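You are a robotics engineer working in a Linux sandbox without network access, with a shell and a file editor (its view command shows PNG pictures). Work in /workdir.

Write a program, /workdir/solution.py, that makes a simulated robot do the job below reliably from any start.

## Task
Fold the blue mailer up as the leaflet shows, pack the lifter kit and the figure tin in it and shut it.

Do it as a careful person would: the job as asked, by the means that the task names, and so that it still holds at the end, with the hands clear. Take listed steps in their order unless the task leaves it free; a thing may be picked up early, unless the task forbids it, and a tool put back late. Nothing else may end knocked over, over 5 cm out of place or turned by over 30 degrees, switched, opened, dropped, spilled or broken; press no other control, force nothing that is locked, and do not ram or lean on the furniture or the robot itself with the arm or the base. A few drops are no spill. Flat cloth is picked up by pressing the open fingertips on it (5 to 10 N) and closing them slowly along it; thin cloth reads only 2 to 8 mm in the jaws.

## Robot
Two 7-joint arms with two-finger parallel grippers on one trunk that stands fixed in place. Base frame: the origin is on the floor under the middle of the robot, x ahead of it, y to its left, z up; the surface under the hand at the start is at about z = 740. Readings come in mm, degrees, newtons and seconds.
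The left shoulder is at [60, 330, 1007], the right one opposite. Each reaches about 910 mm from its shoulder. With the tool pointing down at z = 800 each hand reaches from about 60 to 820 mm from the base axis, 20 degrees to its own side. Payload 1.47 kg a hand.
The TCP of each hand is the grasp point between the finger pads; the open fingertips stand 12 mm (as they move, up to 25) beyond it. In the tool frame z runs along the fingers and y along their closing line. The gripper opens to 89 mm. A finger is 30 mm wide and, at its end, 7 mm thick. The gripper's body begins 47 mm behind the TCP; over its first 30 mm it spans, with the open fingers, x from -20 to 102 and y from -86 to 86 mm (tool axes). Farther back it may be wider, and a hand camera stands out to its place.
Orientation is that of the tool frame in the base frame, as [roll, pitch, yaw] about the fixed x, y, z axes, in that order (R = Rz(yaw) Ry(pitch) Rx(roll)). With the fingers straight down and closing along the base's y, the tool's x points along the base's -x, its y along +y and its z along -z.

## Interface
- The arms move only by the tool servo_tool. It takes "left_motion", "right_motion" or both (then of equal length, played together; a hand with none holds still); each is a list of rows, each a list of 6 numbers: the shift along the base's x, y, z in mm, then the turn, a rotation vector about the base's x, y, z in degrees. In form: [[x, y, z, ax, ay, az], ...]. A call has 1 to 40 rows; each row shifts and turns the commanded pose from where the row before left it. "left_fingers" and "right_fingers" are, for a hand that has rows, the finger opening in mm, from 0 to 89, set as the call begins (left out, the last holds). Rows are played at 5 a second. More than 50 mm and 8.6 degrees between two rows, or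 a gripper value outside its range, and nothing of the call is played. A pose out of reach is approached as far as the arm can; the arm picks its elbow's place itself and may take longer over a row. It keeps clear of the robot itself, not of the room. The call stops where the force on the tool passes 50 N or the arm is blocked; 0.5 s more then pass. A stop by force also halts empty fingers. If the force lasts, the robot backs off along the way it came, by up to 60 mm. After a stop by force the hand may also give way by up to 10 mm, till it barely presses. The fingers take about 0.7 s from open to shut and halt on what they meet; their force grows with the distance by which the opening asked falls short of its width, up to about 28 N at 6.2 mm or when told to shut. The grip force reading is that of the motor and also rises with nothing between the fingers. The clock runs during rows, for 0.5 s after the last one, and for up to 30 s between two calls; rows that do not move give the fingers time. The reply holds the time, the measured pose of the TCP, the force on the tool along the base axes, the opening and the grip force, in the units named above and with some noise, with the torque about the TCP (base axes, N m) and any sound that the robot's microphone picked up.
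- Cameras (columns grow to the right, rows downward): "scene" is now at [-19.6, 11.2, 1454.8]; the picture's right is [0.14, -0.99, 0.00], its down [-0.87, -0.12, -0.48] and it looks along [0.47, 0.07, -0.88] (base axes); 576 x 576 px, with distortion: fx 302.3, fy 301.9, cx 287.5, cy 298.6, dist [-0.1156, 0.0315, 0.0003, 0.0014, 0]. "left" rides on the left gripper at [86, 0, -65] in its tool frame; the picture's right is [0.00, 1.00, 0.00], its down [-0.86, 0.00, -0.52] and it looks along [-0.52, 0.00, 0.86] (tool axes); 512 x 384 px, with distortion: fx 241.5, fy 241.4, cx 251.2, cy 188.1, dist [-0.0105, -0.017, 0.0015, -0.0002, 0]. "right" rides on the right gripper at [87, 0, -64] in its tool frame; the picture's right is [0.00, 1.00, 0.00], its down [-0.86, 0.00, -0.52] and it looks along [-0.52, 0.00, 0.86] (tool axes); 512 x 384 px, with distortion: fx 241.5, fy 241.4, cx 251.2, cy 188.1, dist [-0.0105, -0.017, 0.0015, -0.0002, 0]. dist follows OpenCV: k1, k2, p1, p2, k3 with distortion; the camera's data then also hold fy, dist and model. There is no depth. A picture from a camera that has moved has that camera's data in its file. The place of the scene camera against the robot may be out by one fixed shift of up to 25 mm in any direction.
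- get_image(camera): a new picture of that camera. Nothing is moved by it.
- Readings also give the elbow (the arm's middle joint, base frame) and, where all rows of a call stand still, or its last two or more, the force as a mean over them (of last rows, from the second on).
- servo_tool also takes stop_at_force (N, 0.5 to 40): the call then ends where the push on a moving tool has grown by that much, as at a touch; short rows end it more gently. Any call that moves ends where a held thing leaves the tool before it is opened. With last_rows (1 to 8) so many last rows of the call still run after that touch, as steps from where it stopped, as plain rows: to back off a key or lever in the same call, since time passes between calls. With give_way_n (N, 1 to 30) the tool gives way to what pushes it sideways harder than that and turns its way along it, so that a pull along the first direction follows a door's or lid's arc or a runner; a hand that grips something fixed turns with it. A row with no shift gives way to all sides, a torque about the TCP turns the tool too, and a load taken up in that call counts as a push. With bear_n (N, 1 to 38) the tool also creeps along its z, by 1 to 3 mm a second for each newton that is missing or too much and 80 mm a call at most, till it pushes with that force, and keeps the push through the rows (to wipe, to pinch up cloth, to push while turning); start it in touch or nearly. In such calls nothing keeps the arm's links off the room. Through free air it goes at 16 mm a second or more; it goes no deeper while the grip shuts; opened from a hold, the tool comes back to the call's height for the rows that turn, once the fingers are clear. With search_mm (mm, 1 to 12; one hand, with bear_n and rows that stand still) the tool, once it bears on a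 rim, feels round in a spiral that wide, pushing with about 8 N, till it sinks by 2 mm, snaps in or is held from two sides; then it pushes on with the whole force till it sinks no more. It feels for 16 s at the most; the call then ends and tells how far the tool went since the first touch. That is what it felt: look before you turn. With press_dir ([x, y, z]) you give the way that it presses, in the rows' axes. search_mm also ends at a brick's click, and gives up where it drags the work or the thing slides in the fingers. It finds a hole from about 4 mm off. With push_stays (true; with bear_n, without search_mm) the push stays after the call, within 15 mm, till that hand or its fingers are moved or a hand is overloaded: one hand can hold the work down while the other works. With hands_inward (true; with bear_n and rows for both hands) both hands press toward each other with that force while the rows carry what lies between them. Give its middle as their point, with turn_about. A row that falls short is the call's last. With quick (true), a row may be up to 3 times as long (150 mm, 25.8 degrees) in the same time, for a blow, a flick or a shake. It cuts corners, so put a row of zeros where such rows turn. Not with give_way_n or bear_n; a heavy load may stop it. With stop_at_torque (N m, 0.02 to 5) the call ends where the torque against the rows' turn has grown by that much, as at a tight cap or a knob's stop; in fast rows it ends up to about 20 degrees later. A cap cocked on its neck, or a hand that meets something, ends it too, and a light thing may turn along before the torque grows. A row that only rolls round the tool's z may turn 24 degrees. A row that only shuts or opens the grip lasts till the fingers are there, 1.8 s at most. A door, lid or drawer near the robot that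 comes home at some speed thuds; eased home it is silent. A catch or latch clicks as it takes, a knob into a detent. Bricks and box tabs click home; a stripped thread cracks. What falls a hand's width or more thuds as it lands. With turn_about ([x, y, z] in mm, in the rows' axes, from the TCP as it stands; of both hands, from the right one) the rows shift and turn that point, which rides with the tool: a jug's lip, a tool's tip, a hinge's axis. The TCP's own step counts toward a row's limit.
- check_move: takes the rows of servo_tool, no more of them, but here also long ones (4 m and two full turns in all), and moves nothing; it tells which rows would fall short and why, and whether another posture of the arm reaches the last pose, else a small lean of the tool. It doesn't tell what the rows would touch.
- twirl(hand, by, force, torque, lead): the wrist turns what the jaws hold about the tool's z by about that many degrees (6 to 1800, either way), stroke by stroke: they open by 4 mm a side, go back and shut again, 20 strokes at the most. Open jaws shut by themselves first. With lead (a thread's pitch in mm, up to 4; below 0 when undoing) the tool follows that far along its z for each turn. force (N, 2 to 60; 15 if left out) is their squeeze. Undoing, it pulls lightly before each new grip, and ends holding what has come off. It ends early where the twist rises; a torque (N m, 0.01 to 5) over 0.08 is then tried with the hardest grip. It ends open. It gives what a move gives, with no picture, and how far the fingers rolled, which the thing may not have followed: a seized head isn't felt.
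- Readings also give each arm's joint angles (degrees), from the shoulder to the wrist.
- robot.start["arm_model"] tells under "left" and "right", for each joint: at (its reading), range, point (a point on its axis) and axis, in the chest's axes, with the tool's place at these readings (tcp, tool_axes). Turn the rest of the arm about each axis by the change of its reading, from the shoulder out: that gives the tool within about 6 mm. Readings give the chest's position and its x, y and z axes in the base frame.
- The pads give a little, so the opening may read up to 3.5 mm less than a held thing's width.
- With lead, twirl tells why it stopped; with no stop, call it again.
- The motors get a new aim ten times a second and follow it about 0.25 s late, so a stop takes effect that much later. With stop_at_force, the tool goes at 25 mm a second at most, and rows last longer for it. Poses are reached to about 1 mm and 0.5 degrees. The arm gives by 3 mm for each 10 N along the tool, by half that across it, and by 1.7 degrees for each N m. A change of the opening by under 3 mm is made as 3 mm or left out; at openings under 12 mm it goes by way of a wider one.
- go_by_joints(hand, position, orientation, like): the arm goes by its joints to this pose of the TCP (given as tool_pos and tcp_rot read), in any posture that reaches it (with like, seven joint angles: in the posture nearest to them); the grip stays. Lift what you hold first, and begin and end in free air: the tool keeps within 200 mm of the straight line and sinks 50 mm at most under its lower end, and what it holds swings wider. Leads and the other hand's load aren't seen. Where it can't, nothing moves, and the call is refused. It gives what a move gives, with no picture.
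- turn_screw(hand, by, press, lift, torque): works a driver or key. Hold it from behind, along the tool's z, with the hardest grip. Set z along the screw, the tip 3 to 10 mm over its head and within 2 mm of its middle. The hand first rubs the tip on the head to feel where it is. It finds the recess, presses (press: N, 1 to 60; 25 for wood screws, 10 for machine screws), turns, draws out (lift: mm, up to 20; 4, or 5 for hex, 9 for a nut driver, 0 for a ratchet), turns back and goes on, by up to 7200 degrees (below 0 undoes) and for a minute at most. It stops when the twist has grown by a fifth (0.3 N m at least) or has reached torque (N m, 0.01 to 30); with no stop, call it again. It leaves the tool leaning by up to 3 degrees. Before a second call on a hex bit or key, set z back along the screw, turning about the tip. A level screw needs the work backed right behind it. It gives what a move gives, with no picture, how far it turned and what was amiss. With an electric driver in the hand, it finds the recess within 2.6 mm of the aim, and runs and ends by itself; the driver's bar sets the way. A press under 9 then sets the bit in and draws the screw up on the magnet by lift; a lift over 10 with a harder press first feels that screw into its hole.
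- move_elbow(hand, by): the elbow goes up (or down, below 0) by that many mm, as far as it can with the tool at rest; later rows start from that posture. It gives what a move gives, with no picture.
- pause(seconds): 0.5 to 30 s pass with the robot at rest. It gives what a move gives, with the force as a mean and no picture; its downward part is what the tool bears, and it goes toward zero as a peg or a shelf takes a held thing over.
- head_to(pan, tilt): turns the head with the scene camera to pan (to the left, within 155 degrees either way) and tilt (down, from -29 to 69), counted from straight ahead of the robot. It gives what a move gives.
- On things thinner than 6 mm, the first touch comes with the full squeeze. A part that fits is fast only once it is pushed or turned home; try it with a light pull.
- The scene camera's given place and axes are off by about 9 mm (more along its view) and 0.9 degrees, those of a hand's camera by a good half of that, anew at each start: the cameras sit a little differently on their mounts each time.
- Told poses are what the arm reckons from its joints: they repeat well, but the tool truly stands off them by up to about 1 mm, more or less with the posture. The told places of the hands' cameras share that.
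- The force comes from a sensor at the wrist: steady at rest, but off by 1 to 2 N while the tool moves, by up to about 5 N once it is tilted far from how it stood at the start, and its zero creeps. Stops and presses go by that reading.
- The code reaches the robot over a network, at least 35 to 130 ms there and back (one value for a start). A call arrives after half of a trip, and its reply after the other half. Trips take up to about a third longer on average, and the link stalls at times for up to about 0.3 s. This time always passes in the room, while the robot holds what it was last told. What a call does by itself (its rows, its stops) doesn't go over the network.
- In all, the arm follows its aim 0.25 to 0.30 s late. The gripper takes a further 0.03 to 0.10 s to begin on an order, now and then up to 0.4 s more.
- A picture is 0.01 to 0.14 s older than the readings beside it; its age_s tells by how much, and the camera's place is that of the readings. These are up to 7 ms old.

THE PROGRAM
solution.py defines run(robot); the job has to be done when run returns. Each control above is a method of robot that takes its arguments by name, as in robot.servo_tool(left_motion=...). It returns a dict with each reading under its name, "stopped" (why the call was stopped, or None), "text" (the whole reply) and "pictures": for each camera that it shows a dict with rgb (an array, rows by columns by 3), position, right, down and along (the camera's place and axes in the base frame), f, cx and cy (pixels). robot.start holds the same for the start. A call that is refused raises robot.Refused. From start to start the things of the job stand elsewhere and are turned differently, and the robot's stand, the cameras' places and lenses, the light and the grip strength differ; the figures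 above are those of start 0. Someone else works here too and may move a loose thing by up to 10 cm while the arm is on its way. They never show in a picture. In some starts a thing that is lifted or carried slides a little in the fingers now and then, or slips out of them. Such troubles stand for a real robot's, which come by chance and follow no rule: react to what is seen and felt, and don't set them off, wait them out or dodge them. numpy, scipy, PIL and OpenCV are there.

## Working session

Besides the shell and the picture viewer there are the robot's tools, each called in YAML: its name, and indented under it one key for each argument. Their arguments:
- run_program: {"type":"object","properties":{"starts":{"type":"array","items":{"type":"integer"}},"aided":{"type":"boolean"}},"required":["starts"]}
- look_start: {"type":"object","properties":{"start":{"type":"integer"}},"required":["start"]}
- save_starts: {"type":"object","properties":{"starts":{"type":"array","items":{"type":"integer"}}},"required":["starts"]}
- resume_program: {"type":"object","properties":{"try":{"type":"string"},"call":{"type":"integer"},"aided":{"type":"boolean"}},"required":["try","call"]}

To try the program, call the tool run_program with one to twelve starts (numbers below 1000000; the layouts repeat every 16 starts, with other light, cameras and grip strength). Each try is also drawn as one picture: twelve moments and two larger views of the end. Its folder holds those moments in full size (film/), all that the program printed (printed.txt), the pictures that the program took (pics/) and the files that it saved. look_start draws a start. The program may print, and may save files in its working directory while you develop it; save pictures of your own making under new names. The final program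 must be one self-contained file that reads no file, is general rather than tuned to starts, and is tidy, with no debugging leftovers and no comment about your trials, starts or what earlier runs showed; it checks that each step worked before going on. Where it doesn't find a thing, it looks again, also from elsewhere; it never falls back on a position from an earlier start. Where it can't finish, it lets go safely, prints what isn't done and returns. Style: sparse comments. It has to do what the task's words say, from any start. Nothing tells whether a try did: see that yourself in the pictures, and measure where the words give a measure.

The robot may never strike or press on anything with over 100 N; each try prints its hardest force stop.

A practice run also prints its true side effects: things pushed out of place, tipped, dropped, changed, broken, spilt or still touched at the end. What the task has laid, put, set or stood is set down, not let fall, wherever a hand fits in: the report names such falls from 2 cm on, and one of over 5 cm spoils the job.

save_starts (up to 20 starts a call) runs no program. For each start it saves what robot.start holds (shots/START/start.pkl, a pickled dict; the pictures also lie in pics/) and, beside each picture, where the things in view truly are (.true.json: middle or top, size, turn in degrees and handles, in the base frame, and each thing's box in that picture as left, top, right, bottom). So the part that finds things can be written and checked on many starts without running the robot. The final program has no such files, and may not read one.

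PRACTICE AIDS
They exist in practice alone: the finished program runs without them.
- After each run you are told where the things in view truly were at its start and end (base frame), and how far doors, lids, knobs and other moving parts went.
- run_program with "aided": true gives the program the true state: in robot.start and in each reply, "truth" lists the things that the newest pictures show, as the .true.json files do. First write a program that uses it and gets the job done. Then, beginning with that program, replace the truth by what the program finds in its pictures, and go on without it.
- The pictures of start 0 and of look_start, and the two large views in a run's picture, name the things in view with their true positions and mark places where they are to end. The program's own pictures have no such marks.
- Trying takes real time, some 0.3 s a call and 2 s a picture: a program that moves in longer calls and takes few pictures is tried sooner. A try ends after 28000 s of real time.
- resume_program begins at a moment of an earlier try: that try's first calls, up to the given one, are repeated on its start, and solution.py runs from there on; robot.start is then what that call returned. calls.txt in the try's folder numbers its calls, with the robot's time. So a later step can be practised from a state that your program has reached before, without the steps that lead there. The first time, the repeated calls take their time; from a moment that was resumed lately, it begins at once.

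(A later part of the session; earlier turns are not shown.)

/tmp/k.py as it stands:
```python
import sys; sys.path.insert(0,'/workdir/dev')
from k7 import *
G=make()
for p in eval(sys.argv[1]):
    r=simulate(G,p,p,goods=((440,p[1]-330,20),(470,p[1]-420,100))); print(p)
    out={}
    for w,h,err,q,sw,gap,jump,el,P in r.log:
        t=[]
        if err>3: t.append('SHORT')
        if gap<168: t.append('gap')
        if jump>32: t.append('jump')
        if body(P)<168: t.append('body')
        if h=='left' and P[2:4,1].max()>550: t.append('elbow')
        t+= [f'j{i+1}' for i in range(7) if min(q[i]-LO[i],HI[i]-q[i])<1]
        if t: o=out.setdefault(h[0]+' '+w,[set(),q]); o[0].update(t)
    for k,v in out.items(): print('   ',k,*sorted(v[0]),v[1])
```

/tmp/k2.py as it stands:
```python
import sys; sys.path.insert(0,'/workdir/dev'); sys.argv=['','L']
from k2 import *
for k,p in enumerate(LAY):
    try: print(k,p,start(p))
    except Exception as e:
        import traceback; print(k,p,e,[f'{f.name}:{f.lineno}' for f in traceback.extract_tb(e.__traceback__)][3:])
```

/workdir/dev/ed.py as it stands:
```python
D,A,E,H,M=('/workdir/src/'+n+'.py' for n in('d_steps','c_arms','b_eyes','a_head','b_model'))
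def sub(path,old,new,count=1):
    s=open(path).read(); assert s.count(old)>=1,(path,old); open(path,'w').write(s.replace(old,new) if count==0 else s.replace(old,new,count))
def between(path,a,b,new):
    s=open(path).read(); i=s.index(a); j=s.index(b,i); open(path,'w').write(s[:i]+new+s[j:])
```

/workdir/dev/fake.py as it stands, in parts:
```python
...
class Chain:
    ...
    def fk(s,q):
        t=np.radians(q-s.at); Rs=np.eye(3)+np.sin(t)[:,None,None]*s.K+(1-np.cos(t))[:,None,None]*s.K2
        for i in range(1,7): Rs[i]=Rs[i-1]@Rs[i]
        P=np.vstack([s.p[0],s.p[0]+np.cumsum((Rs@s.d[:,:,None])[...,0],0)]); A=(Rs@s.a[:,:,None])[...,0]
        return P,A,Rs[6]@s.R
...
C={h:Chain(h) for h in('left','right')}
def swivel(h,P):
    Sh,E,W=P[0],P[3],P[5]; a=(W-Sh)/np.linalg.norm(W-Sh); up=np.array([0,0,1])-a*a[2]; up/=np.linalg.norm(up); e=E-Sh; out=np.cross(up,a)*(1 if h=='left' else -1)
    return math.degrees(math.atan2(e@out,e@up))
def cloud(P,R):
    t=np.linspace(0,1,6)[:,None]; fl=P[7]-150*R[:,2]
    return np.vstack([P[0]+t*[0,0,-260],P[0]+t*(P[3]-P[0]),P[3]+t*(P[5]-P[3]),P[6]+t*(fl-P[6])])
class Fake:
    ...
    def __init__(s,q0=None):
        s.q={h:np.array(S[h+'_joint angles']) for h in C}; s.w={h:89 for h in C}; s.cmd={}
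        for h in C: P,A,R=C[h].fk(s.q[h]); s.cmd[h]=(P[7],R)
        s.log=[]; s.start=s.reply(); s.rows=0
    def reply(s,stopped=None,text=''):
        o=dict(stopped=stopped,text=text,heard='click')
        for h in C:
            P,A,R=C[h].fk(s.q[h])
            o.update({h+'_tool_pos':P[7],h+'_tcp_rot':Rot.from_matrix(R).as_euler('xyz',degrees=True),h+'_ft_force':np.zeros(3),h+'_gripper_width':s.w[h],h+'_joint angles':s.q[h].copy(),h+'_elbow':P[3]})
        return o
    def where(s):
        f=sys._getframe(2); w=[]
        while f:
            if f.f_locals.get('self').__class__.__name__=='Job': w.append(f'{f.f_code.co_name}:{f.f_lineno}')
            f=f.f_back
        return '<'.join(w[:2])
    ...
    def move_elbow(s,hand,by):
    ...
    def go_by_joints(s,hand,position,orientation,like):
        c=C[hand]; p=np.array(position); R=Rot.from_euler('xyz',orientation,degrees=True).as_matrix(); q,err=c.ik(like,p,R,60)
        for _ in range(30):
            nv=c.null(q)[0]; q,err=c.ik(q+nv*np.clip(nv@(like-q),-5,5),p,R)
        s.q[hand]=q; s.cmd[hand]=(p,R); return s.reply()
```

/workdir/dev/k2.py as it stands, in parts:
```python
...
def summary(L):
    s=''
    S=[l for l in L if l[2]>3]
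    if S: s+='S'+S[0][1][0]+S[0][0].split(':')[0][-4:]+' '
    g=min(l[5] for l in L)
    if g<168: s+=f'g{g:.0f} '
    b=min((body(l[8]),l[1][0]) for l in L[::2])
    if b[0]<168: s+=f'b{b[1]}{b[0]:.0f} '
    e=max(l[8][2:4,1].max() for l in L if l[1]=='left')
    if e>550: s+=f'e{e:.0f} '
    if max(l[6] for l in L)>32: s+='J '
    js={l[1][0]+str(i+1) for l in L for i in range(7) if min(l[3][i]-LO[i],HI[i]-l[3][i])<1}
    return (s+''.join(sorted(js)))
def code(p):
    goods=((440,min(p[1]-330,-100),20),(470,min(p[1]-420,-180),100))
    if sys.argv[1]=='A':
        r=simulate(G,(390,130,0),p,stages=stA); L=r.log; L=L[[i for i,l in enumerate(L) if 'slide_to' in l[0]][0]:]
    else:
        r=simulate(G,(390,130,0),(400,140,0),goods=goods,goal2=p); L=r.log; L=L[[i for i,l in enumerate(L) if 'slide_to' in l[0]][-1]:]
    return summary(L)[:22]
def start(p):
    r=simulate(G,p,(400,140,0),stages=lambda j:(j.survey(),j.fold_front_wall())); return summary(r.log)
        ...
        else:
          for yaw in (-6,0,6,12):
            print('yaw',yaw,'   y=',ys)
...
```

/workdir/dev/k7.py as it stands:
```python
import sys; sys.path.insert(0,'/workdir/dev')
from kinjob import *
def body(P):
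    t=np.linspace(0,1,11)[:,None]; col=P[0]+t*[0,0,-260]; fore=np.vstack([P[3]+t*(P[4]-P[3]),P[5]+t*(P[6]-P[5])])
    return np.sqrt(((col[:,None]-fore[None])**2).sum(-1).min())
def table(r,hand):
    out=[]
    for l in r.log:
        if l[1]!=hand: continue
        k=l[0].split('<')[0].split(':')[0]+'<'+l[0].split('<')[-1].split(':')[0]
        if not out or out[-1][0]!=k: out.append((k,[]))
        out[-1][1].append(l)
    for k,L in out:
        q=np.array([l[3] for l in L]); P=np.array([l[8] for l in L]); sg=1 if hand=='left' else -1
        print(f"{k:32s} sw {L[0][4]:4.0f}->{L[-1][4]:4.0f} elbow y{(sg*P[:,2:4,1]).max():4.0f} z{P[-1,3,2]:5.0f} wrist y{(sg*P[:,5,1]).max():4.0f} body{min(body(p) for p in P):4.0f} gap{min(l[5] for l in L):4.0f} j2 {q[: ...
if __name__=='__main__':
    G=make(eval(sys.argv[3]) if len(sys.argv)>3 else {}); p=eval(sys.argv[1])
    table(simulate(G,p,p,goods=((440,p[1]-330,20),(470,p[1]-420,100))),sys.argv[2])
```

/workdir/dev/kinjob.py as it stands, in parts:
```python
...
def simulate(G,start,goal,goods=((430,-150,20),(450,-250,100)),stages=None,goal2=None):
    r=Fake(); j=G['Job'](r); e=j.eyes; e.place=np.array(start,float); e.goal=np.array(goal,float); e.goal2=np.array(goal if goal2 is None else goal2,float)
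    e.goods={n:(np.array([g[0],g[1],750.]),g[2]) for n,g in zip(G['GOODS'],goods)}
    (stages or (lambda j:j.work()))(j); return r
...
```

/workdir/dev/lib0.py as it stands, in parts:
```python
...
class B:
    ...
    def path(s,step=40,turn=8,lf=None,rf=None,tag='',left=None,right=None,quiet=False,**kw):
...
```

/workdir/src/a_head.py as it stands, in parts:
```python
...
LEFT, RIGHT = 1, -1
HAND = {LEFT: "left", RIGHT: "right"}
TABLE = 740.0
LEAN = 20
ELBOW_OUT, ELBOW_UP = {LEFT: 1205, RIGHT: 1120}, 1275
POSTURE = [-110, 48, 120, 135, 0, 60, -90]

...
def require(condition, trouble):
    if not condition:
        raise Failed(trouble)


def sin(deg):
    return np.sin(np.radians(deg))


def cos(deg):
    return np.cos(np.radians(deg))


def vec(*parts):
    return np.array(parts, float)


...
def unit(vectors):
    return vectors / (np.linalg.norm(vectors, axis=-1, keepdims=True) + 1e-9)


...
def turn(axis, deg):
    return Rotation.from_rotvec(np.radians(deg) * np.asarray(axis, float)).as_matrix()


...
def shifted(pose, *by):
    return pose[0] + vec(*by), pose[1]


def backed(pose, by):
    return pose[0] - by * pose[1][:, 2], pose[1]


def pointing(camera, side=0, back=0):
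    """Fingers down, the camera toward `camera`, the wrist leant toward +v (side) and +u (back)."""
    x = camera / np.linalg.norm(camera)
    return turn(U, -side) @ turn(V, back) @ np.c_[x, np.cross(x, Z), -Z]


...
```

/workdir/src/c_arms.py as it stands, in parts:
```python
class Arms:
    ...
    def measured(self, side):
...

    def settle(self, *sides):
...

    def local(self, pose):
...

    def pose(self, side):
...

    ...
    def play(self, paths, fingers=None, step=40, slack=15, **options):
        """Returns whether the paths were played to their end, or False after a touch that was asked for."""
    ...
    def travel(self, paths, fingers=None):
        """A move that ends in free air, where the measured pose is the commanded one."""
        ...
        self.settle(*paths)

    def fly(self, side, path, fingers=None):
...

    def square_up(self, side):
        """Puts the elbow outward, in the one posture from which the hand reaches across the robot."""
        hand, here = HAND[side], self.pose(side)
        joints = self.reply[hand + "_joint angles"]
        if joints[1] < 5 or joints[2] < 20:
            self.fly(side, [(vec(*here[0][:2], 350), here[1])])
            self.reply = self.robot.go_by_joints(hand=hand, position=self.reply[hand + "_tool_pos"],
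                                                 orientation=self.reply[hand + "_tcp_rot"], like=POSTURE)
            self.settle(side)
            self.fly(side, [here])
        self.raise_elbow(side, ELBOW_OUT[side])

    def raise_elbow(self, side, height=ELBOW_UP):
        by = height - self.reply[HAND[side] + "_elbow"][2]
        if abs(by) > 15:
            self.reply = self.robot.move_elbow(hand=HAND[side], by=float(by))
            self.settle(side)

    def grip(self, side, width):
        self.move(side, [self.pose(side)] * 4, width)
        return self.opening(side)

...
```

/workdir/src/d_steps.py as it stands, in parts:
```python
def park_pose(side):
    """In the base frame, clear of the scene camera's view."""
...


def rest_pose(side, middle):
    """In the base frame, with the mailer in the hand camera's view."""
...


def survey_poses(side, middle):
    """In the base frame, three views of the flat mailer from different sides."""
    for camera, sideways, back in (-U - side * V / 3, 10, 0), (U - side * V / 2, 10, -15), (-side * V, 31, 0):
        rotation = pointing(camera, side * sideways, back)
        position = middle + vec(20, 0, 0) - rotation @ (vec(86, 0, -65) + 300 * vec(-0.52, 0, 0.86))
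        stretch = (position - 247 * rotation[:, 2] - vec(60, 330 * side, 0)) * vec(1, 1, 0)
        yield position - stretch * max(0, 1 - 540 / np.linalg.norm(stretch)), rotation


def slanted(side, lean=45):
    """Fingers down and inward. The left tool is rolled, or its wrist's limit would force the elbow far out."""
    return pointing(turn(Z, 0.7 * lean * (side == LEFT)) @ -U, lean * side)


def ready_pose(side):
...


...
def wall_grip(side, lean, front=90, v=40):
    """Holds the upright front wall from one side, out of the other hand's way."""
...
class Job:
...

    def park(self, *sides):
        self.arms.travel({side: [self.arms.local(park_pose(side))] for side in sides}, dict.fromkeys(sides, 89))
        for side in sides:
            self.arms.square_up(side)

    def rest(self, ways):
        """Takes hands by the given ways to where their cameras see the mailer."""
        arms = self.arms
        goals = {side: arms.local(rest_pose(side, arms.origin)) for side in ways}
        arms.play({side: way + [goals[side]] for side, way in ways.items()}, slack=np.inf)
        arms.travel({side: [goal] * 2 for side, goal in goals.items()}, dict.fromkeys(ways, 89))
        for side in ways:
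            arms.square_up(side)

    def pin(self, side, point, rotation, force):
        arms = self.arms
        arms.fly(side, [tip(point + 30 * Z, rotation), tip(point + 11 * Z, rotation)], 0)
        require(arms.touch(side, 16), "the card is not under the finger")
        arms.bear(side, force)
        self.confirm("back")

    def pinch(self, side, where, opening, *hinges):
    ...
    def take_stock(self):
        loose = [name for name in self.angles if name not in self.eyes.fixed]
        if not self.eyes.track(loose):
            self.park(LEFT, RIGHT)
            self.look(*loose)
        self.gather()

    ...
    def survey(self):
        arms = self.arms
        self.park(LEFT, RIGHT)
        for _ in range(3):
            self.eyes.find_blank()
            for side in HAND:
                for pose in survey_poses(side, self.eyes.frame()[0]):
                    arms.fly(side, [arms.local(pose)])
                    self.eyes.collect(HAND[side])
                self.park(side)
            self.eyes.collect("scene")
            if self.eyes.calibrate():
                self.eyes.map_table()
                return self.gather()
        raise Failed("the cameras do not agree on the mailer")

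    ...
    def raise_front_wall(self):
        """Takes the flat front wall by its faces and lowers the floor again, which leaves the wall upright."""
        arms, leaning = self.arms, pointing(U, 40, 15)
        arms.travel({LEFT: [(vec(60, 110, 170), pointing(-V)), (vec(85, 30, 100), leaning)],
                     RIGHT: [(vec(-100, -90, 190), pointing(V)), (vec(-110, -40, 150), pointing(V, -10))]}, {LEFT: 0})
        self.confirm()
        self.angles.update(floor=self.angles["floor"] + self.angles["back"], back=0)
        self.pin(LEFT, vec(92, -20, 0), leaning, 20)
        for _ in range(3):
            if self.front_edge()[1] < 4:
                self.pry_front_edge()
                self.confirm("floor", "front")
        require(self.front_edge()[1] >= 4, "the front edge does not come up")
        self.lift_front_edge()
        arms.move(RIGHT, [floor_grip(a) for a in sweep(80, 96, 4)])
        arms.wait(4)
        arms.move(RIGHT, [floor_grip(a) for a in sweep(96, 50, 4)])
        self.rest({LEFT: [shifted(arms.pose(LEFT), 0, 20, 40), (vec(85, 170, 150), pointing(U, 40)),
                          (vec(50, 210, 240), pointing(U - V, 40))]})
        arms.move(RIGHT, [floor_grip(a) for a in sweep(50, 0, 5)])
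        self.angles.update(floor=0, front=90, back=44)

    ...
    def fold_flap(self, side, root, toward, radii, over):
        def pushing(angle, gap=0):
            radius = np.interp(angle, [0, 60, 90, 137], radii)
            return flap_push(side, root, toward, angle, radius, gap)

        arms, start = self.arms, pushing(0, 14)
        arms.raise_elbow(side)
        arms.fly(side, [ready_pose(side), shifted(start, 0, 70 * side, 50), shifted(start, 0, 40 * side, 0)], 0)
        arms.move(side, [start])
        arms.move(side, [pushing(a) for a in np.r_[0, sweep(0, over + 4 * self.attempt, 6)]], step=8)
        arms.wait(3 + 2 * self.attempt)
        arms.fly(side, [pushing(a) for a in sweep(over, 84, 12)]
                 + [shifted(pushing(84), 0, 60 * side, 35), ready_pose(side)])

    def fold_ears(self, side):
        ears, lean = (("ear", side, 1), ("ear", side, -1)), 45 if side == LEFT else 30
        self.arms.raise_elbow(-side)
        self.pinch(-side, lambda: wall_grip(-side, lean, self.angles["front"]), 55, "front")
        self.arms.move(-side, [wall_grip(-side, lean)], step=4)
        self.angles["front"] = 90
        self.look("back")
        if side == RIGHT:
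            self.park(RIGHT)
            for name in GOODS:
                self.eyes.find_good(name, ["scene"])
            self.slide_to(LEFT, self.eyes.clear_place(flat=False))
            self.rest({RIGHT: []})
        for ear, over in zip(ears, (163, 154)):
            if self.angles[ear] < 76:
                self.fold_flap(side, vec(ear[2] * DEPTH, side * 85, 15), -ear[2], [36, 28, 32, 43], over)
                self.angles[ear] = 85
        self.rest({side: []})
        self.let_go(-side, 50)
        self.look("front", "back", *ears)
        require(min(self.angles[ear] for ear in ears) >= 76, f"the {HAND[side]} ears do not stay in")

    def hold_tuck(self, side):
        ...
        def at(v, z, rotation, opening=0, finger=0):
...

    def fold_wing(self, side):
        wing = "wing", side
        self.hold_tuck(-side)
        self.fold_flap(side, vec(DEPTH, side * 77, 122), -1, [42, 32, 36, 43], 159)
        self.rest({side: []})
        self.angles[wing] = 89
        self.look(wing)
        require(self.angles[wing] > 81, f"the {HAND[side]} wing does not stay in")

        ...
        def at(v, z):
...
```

```bash
cd /workdir; export OMP_NUM_THREADS=1; cat > /tmp/e.py <<'E'
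import sys; sys.path.insert(0,'/workdir/dev')
from ed import *
sub(H,'ELBOW_OUT, ELBOW_UP = {LEFT: 1205, RIGHT: 1120}, 1275','ELBOW_OUT = {LEFT: 1225, RIGHT: 1140}')
sub(A,'def square_up(self, side):','def square_up(self, side, height):')
sub(A,'self.raise_elbow(side, ELBOW_OUT[side])','self.set_elbow(side, height)')
sub(A,'def raise_elbow(self, side, height=ELBOW_UP):','def set_elbow(self, side, height=1270):')
sub(D,'raise_elbow','set_elbow',0)
sub(D,'self.arms.square_up(side)','self.arms.square_up(side, 1255)')
sub(D,'            arms.square_up(side)','            arms.square_up(side, ELBOW_OUT[side])')
sub(D,'''"""Fingers down and inward. The left tool is rolled, or its wrist's limit would force the elbow far out."""''','''"""Fingers down and inward. The tool is rolled, or the wrist's limit would force the elbow far out."""''')
sub(D,'0.7 * lean * (side == LEFT)','0.7 * lean * side')
sub(D,'''        arms.travel({LEFT: [(vec(60, 110, 170), pointing(-V)), (vec(85, 30, 100), leaning)],
                     RIGHT: [(vec(-100, -90, 190), pointing(V)), (vec(-110, -40, 150), pointing(V, -10))]}, {LEFT: 0})
''','''        arms.fly(LEFT, [(vec(50, 70, 170), pointing(U - V, 30))], 0)
        arms.set_elbow(LEFT, 1170)
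        arms.travel({LEFT: [(vec(85, 30, 100), leaning)], RIGHT: [(vec(-100, -60, 120), pointing(V, -10))]})
''')
sub(D,'''        self.arms.set_elbow(-side)
        self.pinch(-side, lambda: wall_grip(-side, lean''','''        self.arms.set_elbow(LEFT)
        self.pinch(-side, lambda: wall_grip(-side, lean''')
sub(D,'''        arms.set_elbow(side)
        arms.fly(side, [ready_pose(side), shifted(start''','''        arms.fly(side, [ready_pose(side), shifted(start''')
sub(D,'''    def fold_wing(self, side):
        wing = "wing", side
        self.hold_tuck(-side)
''','''    def fold_wing(self, side):
        wing = "wing", side
        self.hold_tuck(-side)
        self.arms.set_elbow(side)
''')
sub(D,'''            self.rest({RIGHT: []})
        for ear, over''','''            self.rest({RIGHT: []})
            self.arms.set_elbow(RIGHT)
        for ear, over''')
E
python3 /tmp/e.py; python3 /tmp/k2.py; python3 /tmp/k.py "[(415,130,0),(430,170,3)]"
```

```text
0 (329, 153, 27) bl162 e606 l3
1 (334, 108, -28) e614 l3
2 (335, 181, -16) e603 J l3
3 (330, 93, 7) e612 l3
4 (303, 73, 3) e614 l3r3
5 (508, 207, -19) e601 
6 (370, 131, 12) e610 l3
7 (316, 176, -5) e600 J l3
8 (369, 71, -26) g53 l3
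9 (391, 98, -6) e620 
10 (357, 179, -34) g10 J l3
11 (442, 231, 3) e620 
12 (353, 183, 7) e602 l3
13 (523, 218, 16) e624 
14 (342, 149, 3) e605 J l3
15 (332, 109, -22) e615 l3
(415, 130, 0)
    l raise_front_wall:232<fold_front_wall:253 elbow [-82.  56.  94. 134. -33.  52.  -4.]
    l rest:107<raise_front_wall:245 elbow [-63.  60.  73. 120. -21.  50.  15.]
    l rest:108<raise_front_wall:245 elbow [-111.   93.  109.  135.  -29.   79.  -63.]
    l fold_flap:307<fold_ears:330 elbow j7 [ -81.   48.   65.  128.    0.   44. -167.]
    l roll_side:375<insist:571 j7 [-117.   33.   91.  148.   -8.   45. -175.]
    l roll_side:376<insist:571 j7 [-114.   34.   87.  148.   -9.   43. -175.]
    l roll_side:377<insist:571 elbow j7 [-103.   40.   72.  147.  -10.   40. -175.]
    l roll_side:379<insist:571 elbow [-102.   45.   70.  146.   -5.   42. -172.]
(430, 170, 3)
    l raise_front_wall:232<fold_front_wall:253 elbow [-87.  56.  94. 132. -32.  54.  -8.]
    l pin:114<raise_front_wall:235 elbow [-61.  61.  71. 117. -20.  53.  14.]
    l rest:107<raise_front_wall:245 elbow [-57.  64.  67. 115. -22.  50.  14.]
    l rest:108<raise_front_wall:245 elbow [-111.   90.  108.  128.  -28.   83.  -68.]
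    l fold_flap:307<fold_ears:330 elbow [ -97.   45.   75.  129.   -1.   54. -166.]
    l fold_flap:308<fold_ears:330 elbow [ -79.   53.   63.  129.   -5.   38. -162.]
    l fold_flap:309<fold_ears:330 elbow [ -80.   52.   64.  131.   -5.   38. -162.]
    l fold_flap:311<fold_ears:330 elbow [ -82.   49.   69.  146.   -3.   25. -159.]
    l roll_side:376<insist:571 j7 [-113.   37.   81.  145.  -14.   44. -174.]
    l roll_side:377<insist:571 elbow j7 [-106.   42.   71.  143.  -13.   43. -174.]
    l roll_side:379<insist:571 elbow [-106.   47.   69.  142.   -8.   45. -172.]
```

```bash
cd /workdir; export OMP_NUM_THREADS=1; cat > /tmp/e.py <<'E'
import sys; sys.path.insert(0,'/workdir/dev')
from ed import *
sub(H,'LEAN = 20\nELBOW_OUT = {LEFT: 1225, RIGHT: 1140}','LEAN = 20')
between(A,'    def square_up','    def grip(','''    def set_elbow(self, side, swivel):
        """Swings the elbow outward by an angle, in the one posture from which the hand reaches across the robot."""
        hand, here = HAND[side], self.pose(side)
        if min(self.reply[hand + "_joint angles"][1:3]) < 5:
            self.fly(side, [(vec(*here[0][:2], max(here[0][2] + 60, 250)), here[1])])
            self.reply = self.robot.go_by_joints(hand=hand, position=self.reply[hand + "_tool_pos"],
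                                                 orientation=self.reply[hand + "_tcp_rot"], like=POSTURE)
            self.settle(side)
            self.fly(side, [here])
        shoulder = SHOULDER * (1, side, 1)
        axis = unit(backed(self.measured(side), WRIST)[0] - shoulder)
        arm = self.reply[hand + "_elbow"] - shoulder
        arm -= axis * (arm @ axis)
        by = np.linalg.norm(arm) * np.hypot(*axis[:2]) * cos(swivel) - arm[2]
        if abs(by) > 10:
            self.reply = self.robot.move_elbow(hand=hand, by=float(by))
            self.settle(side)

''')
sub(H,'LEAN = 20','SHOULDER, WRIST = np.array([60, 330, 1007.0]), 247\nLEAN = 20')
sub(D,'(position - 247 * rotation[:, 2] - vec(60, 330 * side, 0)) * vec(1, 1, 0)','(position - WRIST * rotation[:, 2] - SHOULDER * (1, side, 1)) * (1, 1, 0)')
sub(D,'self.arms.square_up(side, 1255)','self.arms.set_elbow(side, 40)')
sub(D,'arms.square_up(side, ELBOW_OUT[side])','arms.set_elbow(side, 42 if side == LEFT else 60)')
sub(D,'arms.set_elbow(LEFT, 1170)','arms.set_elbow(LEFT, 35)')
sub(D,'arms.set_elbow(LEFT)','arms.set_elbow(LEFT, 25)',0)
sub(D,'arms.set_elbow(RIGHT)','arms.set_elbow(RIGHT, 35)',0)
sub(D,'arms.set_elbow(side)','arms.set_elbow(side, 25)',0)
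E
python3 /tmp/e.py; python3 /tmp/k2.py; python3 /tmp/k.py "[(415,130,0),(430,170,3)]"
```

```text
0 (329, 153, 27) bl162 e588 l3
1 (334, 108, -28) l3r3
2 (335, 181, -16) l3
3 (330, 93, 7) e585 l3
4 (303, 73, 3) e591 l3r3
5 (508, 207, -19) 
6 (370, 131, 12) e580 l3
7 (316, 176, -5) l3
8 (369, 71, -26) g87 l3
9 (391, 98, -6) e574 
10 (357, 179, -34) 
11 (442, 231, 3) e573 
12 (353, 183, 7) e551 l3
13 (523, 218, 16) e588 
14 (342, 149, 3) e560 l3
15 (332, 109, -22) l3
(415, 130, 0)
    r raise_front_wall:232<fold_front_wall:253 jump [-11.  12.  67. 133.  -9.  34. -28.]
    l rest:107<raise_front_wall:245 elbow [-118.   52.  106.  133.   -2.   67.  -68.]
    l rest:108<raise_front_wall:245 elbow [-121.   65.  107.  137.   -6.   71.  -86.]
    l fold_flap:307<fold_ears:330 j7 [-104.   32.   84.  136.   14.   56. -174.]
    l fold_flap:311<fold_ears:330 j7 [-101.   35.   82.  143.   11.   47. -174.]
    l roll_side:375<insist:571 j7 [-123.   33.   98.  146.   -0.   53. -175.]
    l roll_side:376<insist:571 j7 [-114.   34.   87.  148.   -9.   43. -175.]
    l roll_side:377<insist:571 elbow j7 [-103.   40.   72.  147.  -10.   40. -175.]
    l roll_side:379<insist:571 elbow [-102.   45.   70.  146.   -5.   42. -172.]
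    r roll_side:377<insist:571 j7 [ -53.   31.   73.  153.   35.    9. -174.]
    r roll_side:379<insist:571 j7 [ -56.   43.   74.  153.   36.    5. -174.]
(430, 170, 3)
    l rest:107<raise_front_wall:245 elbow [-119.   54.  103.  129.   -2.   72.  -81.]
    l rest:108<raise_front_wall:245 elbow [-119.   61.  103.  130.   -4.   75.  -91.]
    l fold_flap:307<fold_ears:330 elbow j7 [ -87.   46.   67.  124.    1.   52. -168.]
    l fold_flap:308<fold_ears:330 elbow [ -77.   50.   62.  129.   -1.   38. -165.]
    l fold_flap:309<fold_ears:330 elbow [ -78.   50.   63.  131.   -1.   38. -165.]
    l fold_flap:311<fold_ears:330 elbow [ -85.   46.   68.  145.    1.   29. -165.]
    l roll_side:375<insist:571 j7 [-123.   35.   94.  143.   -3.   55. -174.]
    l roll_side:376<insist:571 j7 [-115.   36.   84.  145.  -12.   46. -175.]
    l roll_side:377<insist:571 elbow j7 [-106.   42.   71.  143.  -13.   43. -174.]
    l roll_side:379<insist:571 elbow [-106.   47.   69.  142.   -8.   45. -172.]
```

```bash
cd /workdir; export OMP_NUM_THREADS=1; cat > /tmp/e.py <<'E'
import sys; sys.path.insert(0,'/workdir/dev')
from ed import *
between(A,'    def set_elbow','    def grip(','''    def posture(self, side, pose, elbow):
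        """Joint angles for a pose, with the elbow that many mm outside the upright plane through shoulder and wrist."""
        model = self.robot.start["arm_model"][HAND[side]]
        position, rotation = self.origin + self.axes @ pose[0] - self.robot.start["chest position"], self.axes @ pose[1]

        def misses(joints):
            axes, shift, points = np.eye(3), np.zeros(3), []
            for point, axis, angle in zip(np.array(model["point"]), model["axis"], joints - model["at"]):
                points.append(shift + axes @ point)
                axes = axes @ turn(unit(vec(*axis)), angle)
                shift = points[-1] - axes @ point
            outward = side * unit(np.cross(Z, points[5] - points[0]))
            return np.r_[shift + axes @ model["tcp"] - position,
                         200 * (axes @ np.transpose(model["tool_axes"]) - rotation).ravel(),
                         0.2 * ((points[3] - points[0]) @ outward - elbow)]

        return least_squares(misses, POSTURE, bounds=np.transpose(model["range"]) + [[8], [-8]]).x

    def swing_to(self, side, pose, elbow):
        """Goes through free air by the joints, since rows would let the elbow drift."""
        angles = Rotation.from_matrix(self.axes @ pose[1]).as_euler("xyz", degrees=True)
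        try:
            self.reply = self.robot.go_by_joints(hand=HAND[side], position=(self.origin + self.axes @ pose[0]).tolist(),
                                                 orientation=angles.tolist(), like=self.posture(side, pose, elbow).tolist())
        except self.robot.Refused:
            return self.fly(side, [pose])
        self.settle(side)
        require(not self.reply["stopped"], self.reply["stopped"])

''')
sub(H,'POSTURE = [-110, 48, 120, 135, 0, 60, -90]','POSTURE = [-90, 40, 100, 135, 0, 60, -90]')
between(D,'    def park(self','    def pin(self','''    def park(self, *sides):
        for side in sides:
            self.arms.swing_to(side, self.arms.local(park_pose(side)), 170)

    def rest(self, ways):
        """Takes hands by the given ways to where their cameras see the mailer."""
        arms = self.arms
        arms.play({side: way or [arms.pose(side)] for side, way in ways.items()}, slack=np.inf)
        for side in ways:
            arms.swing_to(side, arms.local(rest_pose(side, arms.origin)), 170 if side == LEFT else 230)
        arms.travel({side: [arms.pose(side)] for side in ways}, dict.fromkeys(ways, 89))

''')
sub(D,'''        self.park(LEFT, RIGHT)
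        for _ in range(3):''','''        arms.travel({side: [arms.local(park_pose(side))] for side in HAND}, dict.fromkeys(HAND, 89))
        self.park(LEFT, RIGHT)
        for _ in range(3):''')
sub(D,"                    arms.fly(side, [arms.local(pose)])\n","                    arms.swing_to(side, arms.local(pose), 140)\n")
sub(D,'''        arms.fly(LEFT, [(vec(50, 70, 170), pointing(U - V, 30))], 0)
        arms.set_elbow(LEFT, 35)
        arms.travel({LEFT: [(vec(85, 30, 100), leaning)], RIGHT: [(vec(-100, -60, 120), pointing(V, -10))]})
''','''        arms.swing_to(LEFT, (vec(85, 30, 120), leaning), 150)
        arms.swing_to(RIGHT, (vec(-100, -50, 130), pointing(V, -10)), 150)
''')
sub(D,'''(vec(85, 170, 150), pointing(U, 40)),
                          (vec(50, 210, 240), pointing(U - V, 40))]''','''(vec(85, 170, 190), pointing(U, 40))]''')
sub(D,"        self.arms.set_elbow(LEFT, 25)\n","")
sub(D,"            self.arms.set_elbow(RIGHT, 35)\n","")
sub(D,"        arms.set_elbow(LEFT, 25)\n","")
sub(D,"        self.arms.set_elbow(side, 25)\n","")
sub(D,'''        arms.set_elbow(side, 25)
        arms.fly(side, [ready_pose(side), at(236, 60, steep)], 0)''','''        self.get_ready(side)
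        arms.fly(side, [at(236, 60, steep)], 0)''')
sub(D,'''        arms.fly(side, [ready_pose(side), shifted(start, 0, 70''','''        self.get_ready(side)
        arms.fly(side, [shifted(start, 0, 70''')
sub(D,'''    def pin(self''','''    def get_ready(self, side):
        self.arms.swing_to(side, ready_pose(side), 130 if side == LEFT else 200)

    def pin(self''')
E
python3 /tmp/e.py; python3 - <<'E'
s=open('/workdir/dev/fake.py').read()
s=s.replace("        s.q[hand]=q; s.cmd[hand]=(p,R); return s.reply()","""        q0=s.q[hand]; p0=c.fk(q0)[0][7]; w=s.where(); dev=0
        for t in np.linspace(0,1,9)[1:]:
            s.q[hand]=q0+t*(q-q0); F={h:C[h].fk(s.q[h]) for h in C}; a,b=(cloud(F[h][0],F[h][2]) for h in C); P=F[hand][0]
            s.log.append((w,hand,err,s.q[hand].copy(),swivel(hand,P),np.sqrt(((a[:,None]-b[None])**2).sum(-1).min()),0,P[3],P))
            d=p-p0; k=np.clip((P[7]-p0)@d/(d@d+1e-9),0,1); e=P[7]-p0-k*d
            if np.linalg.norm(e)>np.linalg.norm(dev): dev=e
        s.dev=getattr(s,'dev',[])+[(w,hand,dev)]
        s.q[hand]=q; s.cmd[hand]=(p,R); return s.reply()""")
s=s.replace("s.log=[]; s.start=s.reply();","s.log=[]; s.start=dict(s.reply(),arm_model=M,**{'chest position':[0,0,1007]});")
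open('/workdir/dev/fake.py','w').write(s)
s=open('/tmp/k.py').read()
s+="    for w,h,d in r.dev:\n        if np.linalg.norm(d)>45: print('    DEV',h,w,d)\n"
open('/workdir/dev/k10.py','w').write(s)
E
cp /tmp/k2.py dev/k11.py; python3 dev/k11.py; time python3 dev/k10.py "[(415,130,0),(430,170,3)]"
```

```text
0 (329, 153, 27) 
1 (334, 108, -28) 
2 (335, 181, -16) r3
3 (330, 93, 7) 
4 (303, 73, 3) 
5 (508, 207, -19) e589 r3
6 (370, 131, 12) 
7 (316, 176, -5) r3
8 (369, 71, -26) 
9 (391, 98, -6) 
10 (357, 179, -34) r3
11 (442, 231, 3) r3
12 (353, 183, 7) r3
13 (523, 218, 16) r3
14 (342, 149, 3) 
15 (332, 109, -22) 
(415, 130, 0)
    l fold_flap:308<fold_ears:329 j7 [-130.   37.   98.  154.    5.   54. -175.]
    l roll_side:374<insist:568 j7 [-123.   33.   98.  146.   -0.   53. -175.]
    l roll_side:375<insist:568 j7 [-114.   34.   87.  148.   -9.   43. -175.]
    l roll_side:376<insist:568 elbow j7 [-103.   40.   72.  147.  -10.   40. -175.]
    l roll_side:378<insist:568 elbow [-102.   45.   70.  146.   -5.   42. -172.]
    r rest:105<let_go:132 jump [-67.  12. 106. 134.  -4.  12. -58.]
    DEV left park:100<survey:160 [ -15.   -8. -169.]
    DEV right park:100<survey:160 [ -14.    7. -167.]
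    DEV right survey:165<work:582 [93.  5. -1.]
    DEV right survey:165<work:582 [-24. -16. 175.]
    DEV right survey:165<work:582 [ 14. -20. 157.]
    DEV right park:100<survey:167 [82. -7. -3.]
    DEV right rest:107<roll_side:397 [ -39.    7. -116.]
    DEV right rest:107<put_in:482 [51. 22. 60.]
    DEV right rest:107<put_in:482 [51. 12. 31.]
(430, 170, 3)
    l fold_flap:308<fold_ears:329 elbow j7 [ -86.   46.   66.  124.    2.   52. -168.]
    l fold_flap:309<fold_ears:329 elbow [ -77.   50.   62.  129.    0.   38. -166.]
    l fold_flap:310<fold_ears:329 elbow [ -78.   49.   62.  131.    0.   38. -166.]
    l fold_flap:312<fold_ears:329 elbow [ -86.   46.   67.  143.    2.   32. -167.]
    l roll_side:374<insist:568 j7 [-123.   34.   94.  143.   -3.   55. -175.]
    l roll_side:375<insist:568 j7 [-115.   36.   84.  145.  -12.   46. -175.]
    l roll_side:376<insist:568 elbow j7 [-106.   42.   71.  143.  -13.   43. -174.]
    l roll_side:378<insist:568 elbow [-106.   47.   69.  142.   -8.   45. -172.]
    DEV left park:100<survey:160 [ -15.   -8. -169.]
    DEV right park:100<survey:160 [ -14.    7. -167.]
    DEV right survey:165<work:582 [103.   6.   7.]
    DEV right survey:165<work:582 [-37. -22. 221.]
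    DEV right survey:165<work:582 [ 10. -34. 210.]
    DEV right park:100<survey:167 [95. -8.  4.]
    DEV right rest:107<gather:154 [52. -2. -3.]
    DEV right park:100<fold_ears:322 [52. -2. -3.]
    DEV right rest:107<fold_ears:326 [52. -2. -3.]
    DEV right rest:107<roll_side:397 [-28.  16. -84.]
    DEV right rest:107<put_in:482 [62. 31. 88.]
    DEV right rest:107<put_in:482 [  3. -15. -47.]
    DEV right rest:107<shut:555 [ -8. -17. -60.]
real	0m3.636s
user	0m3.577s
sys	0m0.036s
```

```bash
cd /workdir; export OMP_NUM_THREADS=1; sed -i "s/\[(w,hand,dev)\]/[(w+f' {q0} {q}',hand,dev)]/" dev/fake.py;  python3 dev/k10.py "[(415,130,0),(430,170,3),(400,140,0)]" | grep "DEV\|^("
```

```text
(415, 130, 0)
    DEV left park:100<survey:160 [  48.  -41.  -49.  124.  -15.   84. -109.] [-133.   41.  131.  124.  -15.   84. -109.] [ -15.   -8. -169.]
    DEV right park:100<survey:160 [  49.  -43.  -50.  124.  -16.   85. -107.] [-133.   41.  131.  124.  -15.   84. -109.] [ -14.    7. -167.]
    DEV right survey:165<work:582 [-133.   41.  131.  124.  -15.   84. -109.] [-15.  37.  80. 110. -38.  58. -82.] [93.  5. -1.]
    DEV right survey:165<work:582 [-15.  37.  80. 110. -38.  58. -82.] [-117.  -14.  167.  109.   -4.   40.   28.] [-24. -16. 175.]
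    DEV right survey:165<work:582 [-117.  -14.  167.  109.   -4.   40.   28.] [-32.  34.  81. 122. -20.  31. -35.] [ 14. -20. 157.]
    DEV right park:100<survey:167 [-32.  34.  81. 122. -20.  31. -35.] [-133.   41.  131.  124.  -15.   84. -109.] [82. -7. -3.]
    DEV right rest:107<roll_side:397 [ -18.  -17.   50.  133.   15.   59. -158.] [-90.  54. 113. 151.   1.  29. -68.] [ -39.    7. -116.]
    DEV right rest:107<put_in:482 [-109.  -18.  160.   99.    7.   64.  -40.] [-90.  54. 113. 151.   1.  29. -68.] [51. 22. 60.]
    DEV right rest:107<put_in:482 [-85. -24. 132.  99.  20.  66. -49.] [-90.  54. 113. 151.   1.  29. -68.] [51. 12. 31.]
(430, 170, 3)
    DEV left park:100<survey:160 [  48.  -41.  -49.  124.  -15.   84. -109.] [-133.   41.  131.  124.  -15.   84. -109.] [ -15.   -8. -169.]
    DEV right park:100<survey:160 [  49.  -43.  -50.  124.  -16.   85. -107.] [-133.   41.  131.  124.  -15.   84. -109.] [ -14.    7. -167.]
    DEV right survey:165<work:582 [-133.   41.  131.  124.  -15.   84. -109.] [ -6.  42.  76. 102. -41.  62. -80.] [103.   6.   7.]
    DEV right survey:165<work:582 [ -6.  42.  76. 102. -41.  62. -80.] [-116.  -17.  167.  105.   -3.   41.   29.] [-37. -22. 221.]
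    DEV right survey:165<work:582 [-116.  -17.  167.  105.   -3.   41.   29.] [-20.  39.  74. 112. -26.  34. -30.] [ 10. -34. 210.]
    DEV right park:100<survey:167 [-20.  39.  74. 112. -26.  34. -30.] [-133.   41.  131.  124.  -15.   84. -109.] [95. -8.  4.]
    DEV right rest:107<gather:154 [-133.   41.  131.  124.  -15.   84. -109.] [-77.  54. 107. 146.  -7.  24. -59.] [52. -2. -3.]
    DEV right park:100<fold_ears:322 [-77.  54. 107. 146.  -7.  24. -59.] [-133.   41.  131.  124.  -15.   84. -109.] [52. -2. -3.]
    DEV right rest:107<fold_ears:326 [-133.   41.  131.  124.  -15.   84. -109.] [-77.  54. 107. 146.  -7.  24. -59.] [52. -2. -3.]
    DEV right rest:107<roll_side:397 [ -21.   -4.   57.  124.    4.   58. -149.] [-77.  54. 107. 146.  -7.  24. -59.] [-28.  16. -84.]
    DEV right rest:107<put_in:482 [-105.  -27.  155.   87.   12.   68.  -45.] [-77.  54. 107. 146.  -7.  24. -59.] [62. 31. 88.]
    DEV right rest:107<put_in:482 [ 14.  38.  57.  86. -32.  74. -19.] [-77.  54. 107. 146.  -7.  24. -59.] [  3. -15. -47.]
    DEV right rest:107<shut:555 [-19.  12.  68. 112. -12.  64. -39.] [-77.  54. 107. 146.  -7.  24. -59.] [ -8. -17. -60.]
(400, 140, 0)
    DEV left park:100<survey:160 [  48.  -41.  -49.  124.  -15.   84. -109.] [-133.   41.  131.  124.  -15.   84. -109.] [ -15.   -8. -169.]
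    DEV right park:100<survey:160 [  49.  -43.  -50.  124.  -16.   85. -107.] [-133.   41.  131.  124.  -15.   84. -109.] [ -14.    7. -167.]
    DEV right survey:165<work:582 [-133.   41.  131.  124.  -15.   84. -109.] [-13.  37.  81. 110. -38.  58. -80.] [97.  8. -2.]
    DEV right survey:165<work:582 [-13.  37.  81. 110. -38.  58. -80.] [-115.  -14.  167.  109.   -5.   40.   31.] [-23. -16. 173.]
    DEV right survey:165<work:582 [-115.  -14.  167.  109.   -5.   40.   31.] [-31.  34.  81. 123. -22.  30. -32.] [ 16. -20. 152.]
    DEV right park:100<survey:167 [-31.  34.  81. 123. -22.  30. -32.] [-133.   41.  131.  124.  -15.   84. -109.] [86. -5. -5.]
    DEV right rest:107<roll_side:397 [ -15.  -19.   49.  134.   16.   60. -156.] [-90.  54. 115. 153.   1.  27. -66.] [ -42.    3. -124.]
    DEV right rest:107<put_in:482 [-108.  -18.  161.   99.    6.   64.  -38.] [-90.  54. 115. 153.   1.  27. -66.] [54. 21. 57.]
    DEV right rest:107<put_in:482 [-86. -23. 135.  99.  18.  65. -46.] [-90.  54. 115. 153.   1.  27. -66.] [56. 11. 25.]
```

```bash
cd /workdir; export OMP_NUM_THREADS=1; cat > /tmp/e.py <<'E'
import sys; sys.path.insert(0,'/workdir/dev')
from ed import *
sub(D,"                    arms.swing_to(side, arms.local(pose), 140)\n","                    arms.fly(side, [arms.local(pose)])\n")
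sub(D,"130 if side == LEFT else 200","130 if side == LEFT else 240")
E
python3 /tmp/e.py; sed -i 's/if e>550/if e>565/; s/js={l\[1\]\[0\]+str(i+1) for l in L for i in range(7) if/js={l[1][0]+str(i+1) for l in L for i in range(6) if/; s/for yaw in (-6,0,6,12)/for yaw in (-5,0,5,10)/' dev/k2.py; python3 - <<'E'
s=open('/workdir/dev/k2.py').read()
s=s.replace("        r=simulate(G,(390,130,0),p,stages=stA); L=r.log;","        try: r=simulate(G,(390,130,0),p,stages=stA)\n        except Exception: return 'FAIL'\n        L=r.log;")
open('/workdir/dev/k2.py','w').write(s)
E
python3 dev/k10.py "[(415,130,0)]" | cut -c1-150; python3 dev/k2.py A; python3 dev/k2.py B | grep -v "Trouble\|Not done"
```

```text
(415, 130, 0)
    l fold_flap:308<fold_ears:329 j7 [-130.   37.   98.  154.    5.   54. -175.]
    l roll_side:374<insist:568 j7 [-123.   33.   98.  146.   -0.   53. -175.]
    l roll_side:375<insist:568 j7 [-114.   34.   87.  148.   -9.   43. -175.]
    l roll_side:376<insist:568 elbow j7 [-103.   40.   72.  147.  -10.   40. -175.]
    l roll_side:378<insist:568 elbow [-102.   45.   70.  146.   -5.   42. -172.]
    r rest:105<let_go:132 jump [-67.  12. 106. 134.  -4.  12. -58.]
    DEV left park:100<survey:160 [  48.  -41.  -49.  124.  -15.   84. -109.] [-133.   41.  131.  124.  -15.   84. -109.] [ -15.   -8. -169.]
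    DEV right park:100<survey:160 [  49.  -43.  -50.  124.  -16.   85. -107.] [-133.   41.  131.  124.  -15.   84. -109.] [ -14.    7. -167.]
    DEV right park:100<survey:167 [-103.   -9.  144.  119.   46.   40.  -80.] [-133.   41.  131.  124.  -15.   84. -109.] [48.  8. 45.]
    DEV right rest:107<put_in:482 [-109.  -18.  160.   99.    7.   64.  -40.] [-90.  54. 113. 151.   1.  29. -68.] [51. 22. 60.]
    DEV right rest:107<put_in:482 [-85. -24. 132.  99.  20.  66. -49.] [-90.  54. 113. 151.   1.  29. -68.] [51. 12. 31.]
yaw -5    y= [250, 210, 170, 130, 90]
455 FAIL                  |                      |                      |                      |                      
430                       |                      |                      |                      |                      
405                       |                      |                      |                      |                      
380                       |                      |                      |                      |                      
355                       |bl161                 |bl159                 |bl163                 |br156                 
yaw 0    y= [250, 210, 170, 130, 90]
455 FAIL                  |Srwall                |                      |                      |                      
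430 FAIL                  |                      |                      |                      |                      
405                       |                      |                      |                      |                      
380                       |                      |                      |                      |                      
355 bl156                 |bl148                 |bl147                 |bl151                 |Slwall bl158 J l3     
yaw 5    y= [250, 210, 170, 130, 90]
455 FAIL                  |FAIL                  |FAIL                  |                      |                      
430 FAIL                  |Srwall                |                      |                      |                      
405 FAIL                  |                      |                      |                      |                      
380 bl163                 |bl157                 |bl156                 |bl159                 |Slwall bl166 l3       
355 bl143                 |bl135                 |bl134                 |Slwall bl139 J l3     |Slwall bl147 l3       
yaw 10    y= [250, 210, 170, 130, 90]
455 FAIL                  |FAIL                  |FAIL                  |FAIL                  |                      
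430 FAIL                  |FAIL                  |FAIL                  |                      |Slwall l3             
405 FAIL                  |Srwall bl166          |bl165                 |bl167                 |Slwall l3             
380 Srwall bl150          |bl145                 |bl144                 |Slwall bl147 J l3     |Slwall bl156 l3       
355 bl129                 |bl122                 |bl121                 |Slwall bl125 J l3     |Slwall bl136 l3       
yaw -5    y= [250, 210, 170, 130, 90]
455 e628 l2               |e628 J l2             |e628 J l2             |                      |                      
430 e627 J l2             |e626 J l2             |e626 J l2             |e565 J                |J                     
405 e628 J l2             |e627 J l2             |e626 J l2             |br164 e566            |br149 J               
380 e627 J l2             |e628 l2               |e627 l2               |br144 e625 l2         |br128 J               
355 bl152 e627 l2         |bl153 e627 l2         |br152 e628 l2         |br123 e626 J l2r4     |br111 J l3r4          
yaw 0    y= [250, 210, 170, 130, 90]
455 Srover e627 J l2r4    |e626 l2               |e570                  |                      |J                     
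430 e628 l2               |e627 l2               |e569                  |                      |                      
405 e628 l2               |e628 J l2             |e627 J l2             |J                     |J                     
380 bl165 e627 l2         |bl167 e628 J l2       |e628 J l2             |br164 J               |br149 J               
355 bl145 e627 J l2       |bl147 e628 J l2       |bl146 e628 l2         |br144 e627 J l2       |br128 J l3r3          
yaw 5    y= [250, 210, 170, 130, 90]
455 Srinch e587 J r4      |Srover e573 J         |                      |                      |J                     
430 Srover e588 J         |e574                  |                      |                      |                      
405 e589                  |e573                  |J                     |bl160                 |bl150                 
380 bl159 e587            |bl157 e571            |bl156                 |bl142                 |bl129 J l3r3          
355 bl138 e627 l2         |bl135 e628 l2         |bl135 J               |bl123 J l3            |bl111 l3l4r3          
yaw 10    y= [250, 210, 170, 130, 90]
455 Srinch e582           |Srinch e566 J r4      |Srover J r4           |                      |J                     
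430 Srinch e581 J         |Srover J              |                      |bl160 J               |bl149                 
405 Srover e579 J         |bl167                 |bl153                 |bl137                 |bl128                 
380 bl151 e576            |bl146                 |bl137                 |bl116 l3              |Slflap bl111 l3l4r3   
355 bl130 e627 l1l2       |bl122 e628 l1l2       |bl120 l3              |bl110 e588 l1l3l4     |Slflap bl102 e625 J l1
```

```bash
cd /workdir; export OMP_NUM_THREADS=1; cat > /tmp/e.py <<'E'
import sys; sys.path.insert(0,'/workdir/dev')
from ed import *
sub(A,"with the elbow that many mm outside the upright plane through shoulder and wrist.","with the upper arm leant outward by about `elbow` degrees.")
sub(A,"            outward = side * unit(np.cross(Z, points[5] - points[0]))\n","")
sub(A,"0.2 * ((points[3] - points[0]) @ outward - elbow)]","30 * (unit(points[3] - points[0]) - (0, side * sin(elbow), cos(elbow)))]")
sub(D,"arms.local(park_pose(side)), 170)","arms.local(park_pose(side)), 35)")
sub(D,"170 if side == LEFT else 230","35 if side == LEFT else 60")
sub(D,"130 if side == LEFT else 240","25 if side == LEFT else 55")
sub(D,"leaning), 150)","leaning), 30)")
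sub(D,"pointing(V, -10)), 150)","pointing(V, -10)), 40)")
E
python3 /tmp/e.py; python3 dev/k11.py | tr '\n' ';'; echo;  python3 dev/k10.py "[(415,130,0)]" | cut -c1-150;  python3 dev/k2.py B | grep -v "Trouble\|Not done"
```

```text
0 (329, 153, 27) l3;1 (334, 108, -28) l3r3;2 (335, 181, -16) r3;3 (330, 93, 7) J l3;4 (303, 73, 3) l3;5 (508, 207, -19) g167 r3;6 (370, 131, 12) ;7 (316, 176, -5) l3r3;8 (369, 71, -26) ;9 (391, 98, -6) J ;10 (357, 179, -34) r3;11 (442, 231, 3) r3;12 (353, 183, 7) r3;13 (523, 218, 16) r3;14 (342, 149, 3) ;15 (332, 109, -22) J l3;
(415, 130, 0)
    r lift_front_edge:225<raise_front_wall:242 j3 [-124.   -8.  174.  129.    7.   18.  -49.]
    r lift_front_edge:226<raise_front_wall:242 j3 [-130.  -14.  175.  118.   17.   28.  -60.]
    r raise_front_wall:243<fold_front_wall:253 j3 [-127.  -11.  174.  123.   15.   24.  -57.]
    r raise_front_wall:245<fold_front_wall:253 j3 [-127.  -11.  175.  123.   15.   24.  -57.]
    r raise_front_wall:247<fold_front_wall:253 j3 [-126.  -12.  175.  124.   27.   32.  -63.]
    r slide_to:182<fold_front_wall:259 j3 [-121.  -19.  175.  127.   39.   21.  -70.]
    r fold_front_wall:261<insist:568 j3 [-124.  -19.  175.  126.   40.   27.  -73.]
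    l fold_flap:308<fold_ears:329 j7 [-130.   37.   98.  154.    5.   54. -175.]
    l roll_side:374<insist:568 j7 [-123.   33.   98.  146.   -0.   53. -175.]
    l roll_side:375<insist:568 j7 [-114.   34.   87.  148.   -9.   43. -175.]
    l roll_side:376<insist:568 elbow j7 [-103.   40.   72.  147.  -10.   40. -175.]
    l roll_side:378<insist:568 elbow [-102.   45.   70.  146.   -5.   42. -172.]
    DEV left park:100<survey:160 [  48.  -41.  -49.  124.  -15.   84. -109.] [-126.   46.  129.  124.  -20.   86. -104.] [ -18.  -14. -179.]
    DEV right park:100<survey:160 [  49.  -43.  -50.  124.  -16.   85. -107.] [-126.   46.  128.  124.  -20.   86. -104.] [ -17.   13. -177.]
    DEV right park:100<survey:167 [-90. -12. 130. 119.  50.  43. -83.] [-126.   46.  128.  124.  -20.   86. -104.] [35.  8. 43.]
    DEV right raise_front_wall:233<fold_front_wall:253 [-87.  59. 110. 150.  -9.  29. -60.] [-111.   -5.  167.  131.   11.   36.  -42.] [15. 35. 31.]
    DEV right rest:107<put_in:482 [-101.  -19.  152.   99.   10.   64.  -43.] [-87.  59. 110. 150.  -9.  29. -60.] [54. 22. 59.]
    DEV right rest:107<put_in:482 [  6.  29.  59.  98. -27.  68. -18.] [-87.  59. 110. 150.  -9.  29. -60.] [  0. -21. -66.]
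    DEV right rest:107<shut:555 [-32. -12.  72. 122.  13.  63. -57.] [-87.  59. 110. 150.  -9.  29. -60.] [ -4. -41. -85.]
yaw -5    y= [250, 210, 170, 130, 90]
455 e601                  |e589 J                |e577 J                |                      |                      
430 e601 J                |e590 J                |e578 J                |e565 J                |br162                 
405 e599                  |e588 J                |e577 J                |br155 e566 J          |br150 J               
380 e600                  |e587                  |br157 e575            |br136 J               |br130 J               
355 bl152 e602            |bl153 e588            |br141 e571            |br123 J r4            |br111 J r4            
yaw 0    y= [250, 210, 170, 130, 90]
455 Srover e593 J         |e582 J                |e570                  |                      |                      
430 e592                  |e580 J                |e569                  |                      |                      
405 e595 J                |e581 J                |e567 J                |                      |br165                 
380 bl166 e596 J          |bl168 e582 J          |J                     |br154 J               |br150 J               
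355 bl145 e595            |bl147 e580 J          |bl147 J               |br135 J               |br130 J l3            
yaw 5    y= [250, 210, 170, 130, 90]
455 Srinch e587 J r4      |Srover e574 J         |                      |                      |                      
430 Srover e589 J         |e574                  |                      |                      |                      
405 e589                  |e574                  |                      |bl166                 |bl150                 
380 bl160 e588            |bl158 e572            |bl156                 |bl148 J               |bl129                 
355 bl139 e585 l1         |bl136 e569 J          |bl135                 |bl129 l3              |Slflap bl111 l3l4     
yaw 10    y= [250, 210, 170, 130, 90]
455 Srinch e582           |Srinch e566 J         |Srover J r4           |                      |                      
430 Srinch e581 J         |Srover J              |                      |bl160                 |bl152                 
405 Srover e579 J         |bl168                 |bl153                 |bl143                 |bl132                 
380 bl152 e576            |bl147                 |bl137 J               |bl123 l3              |Slflap bl111 l3l4     
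355 bl130 e572 l1         |bl122 l1              |bl124 l3              |bl115 e587 J l1l3l4   |Slflap bl102 e624 J l1
```

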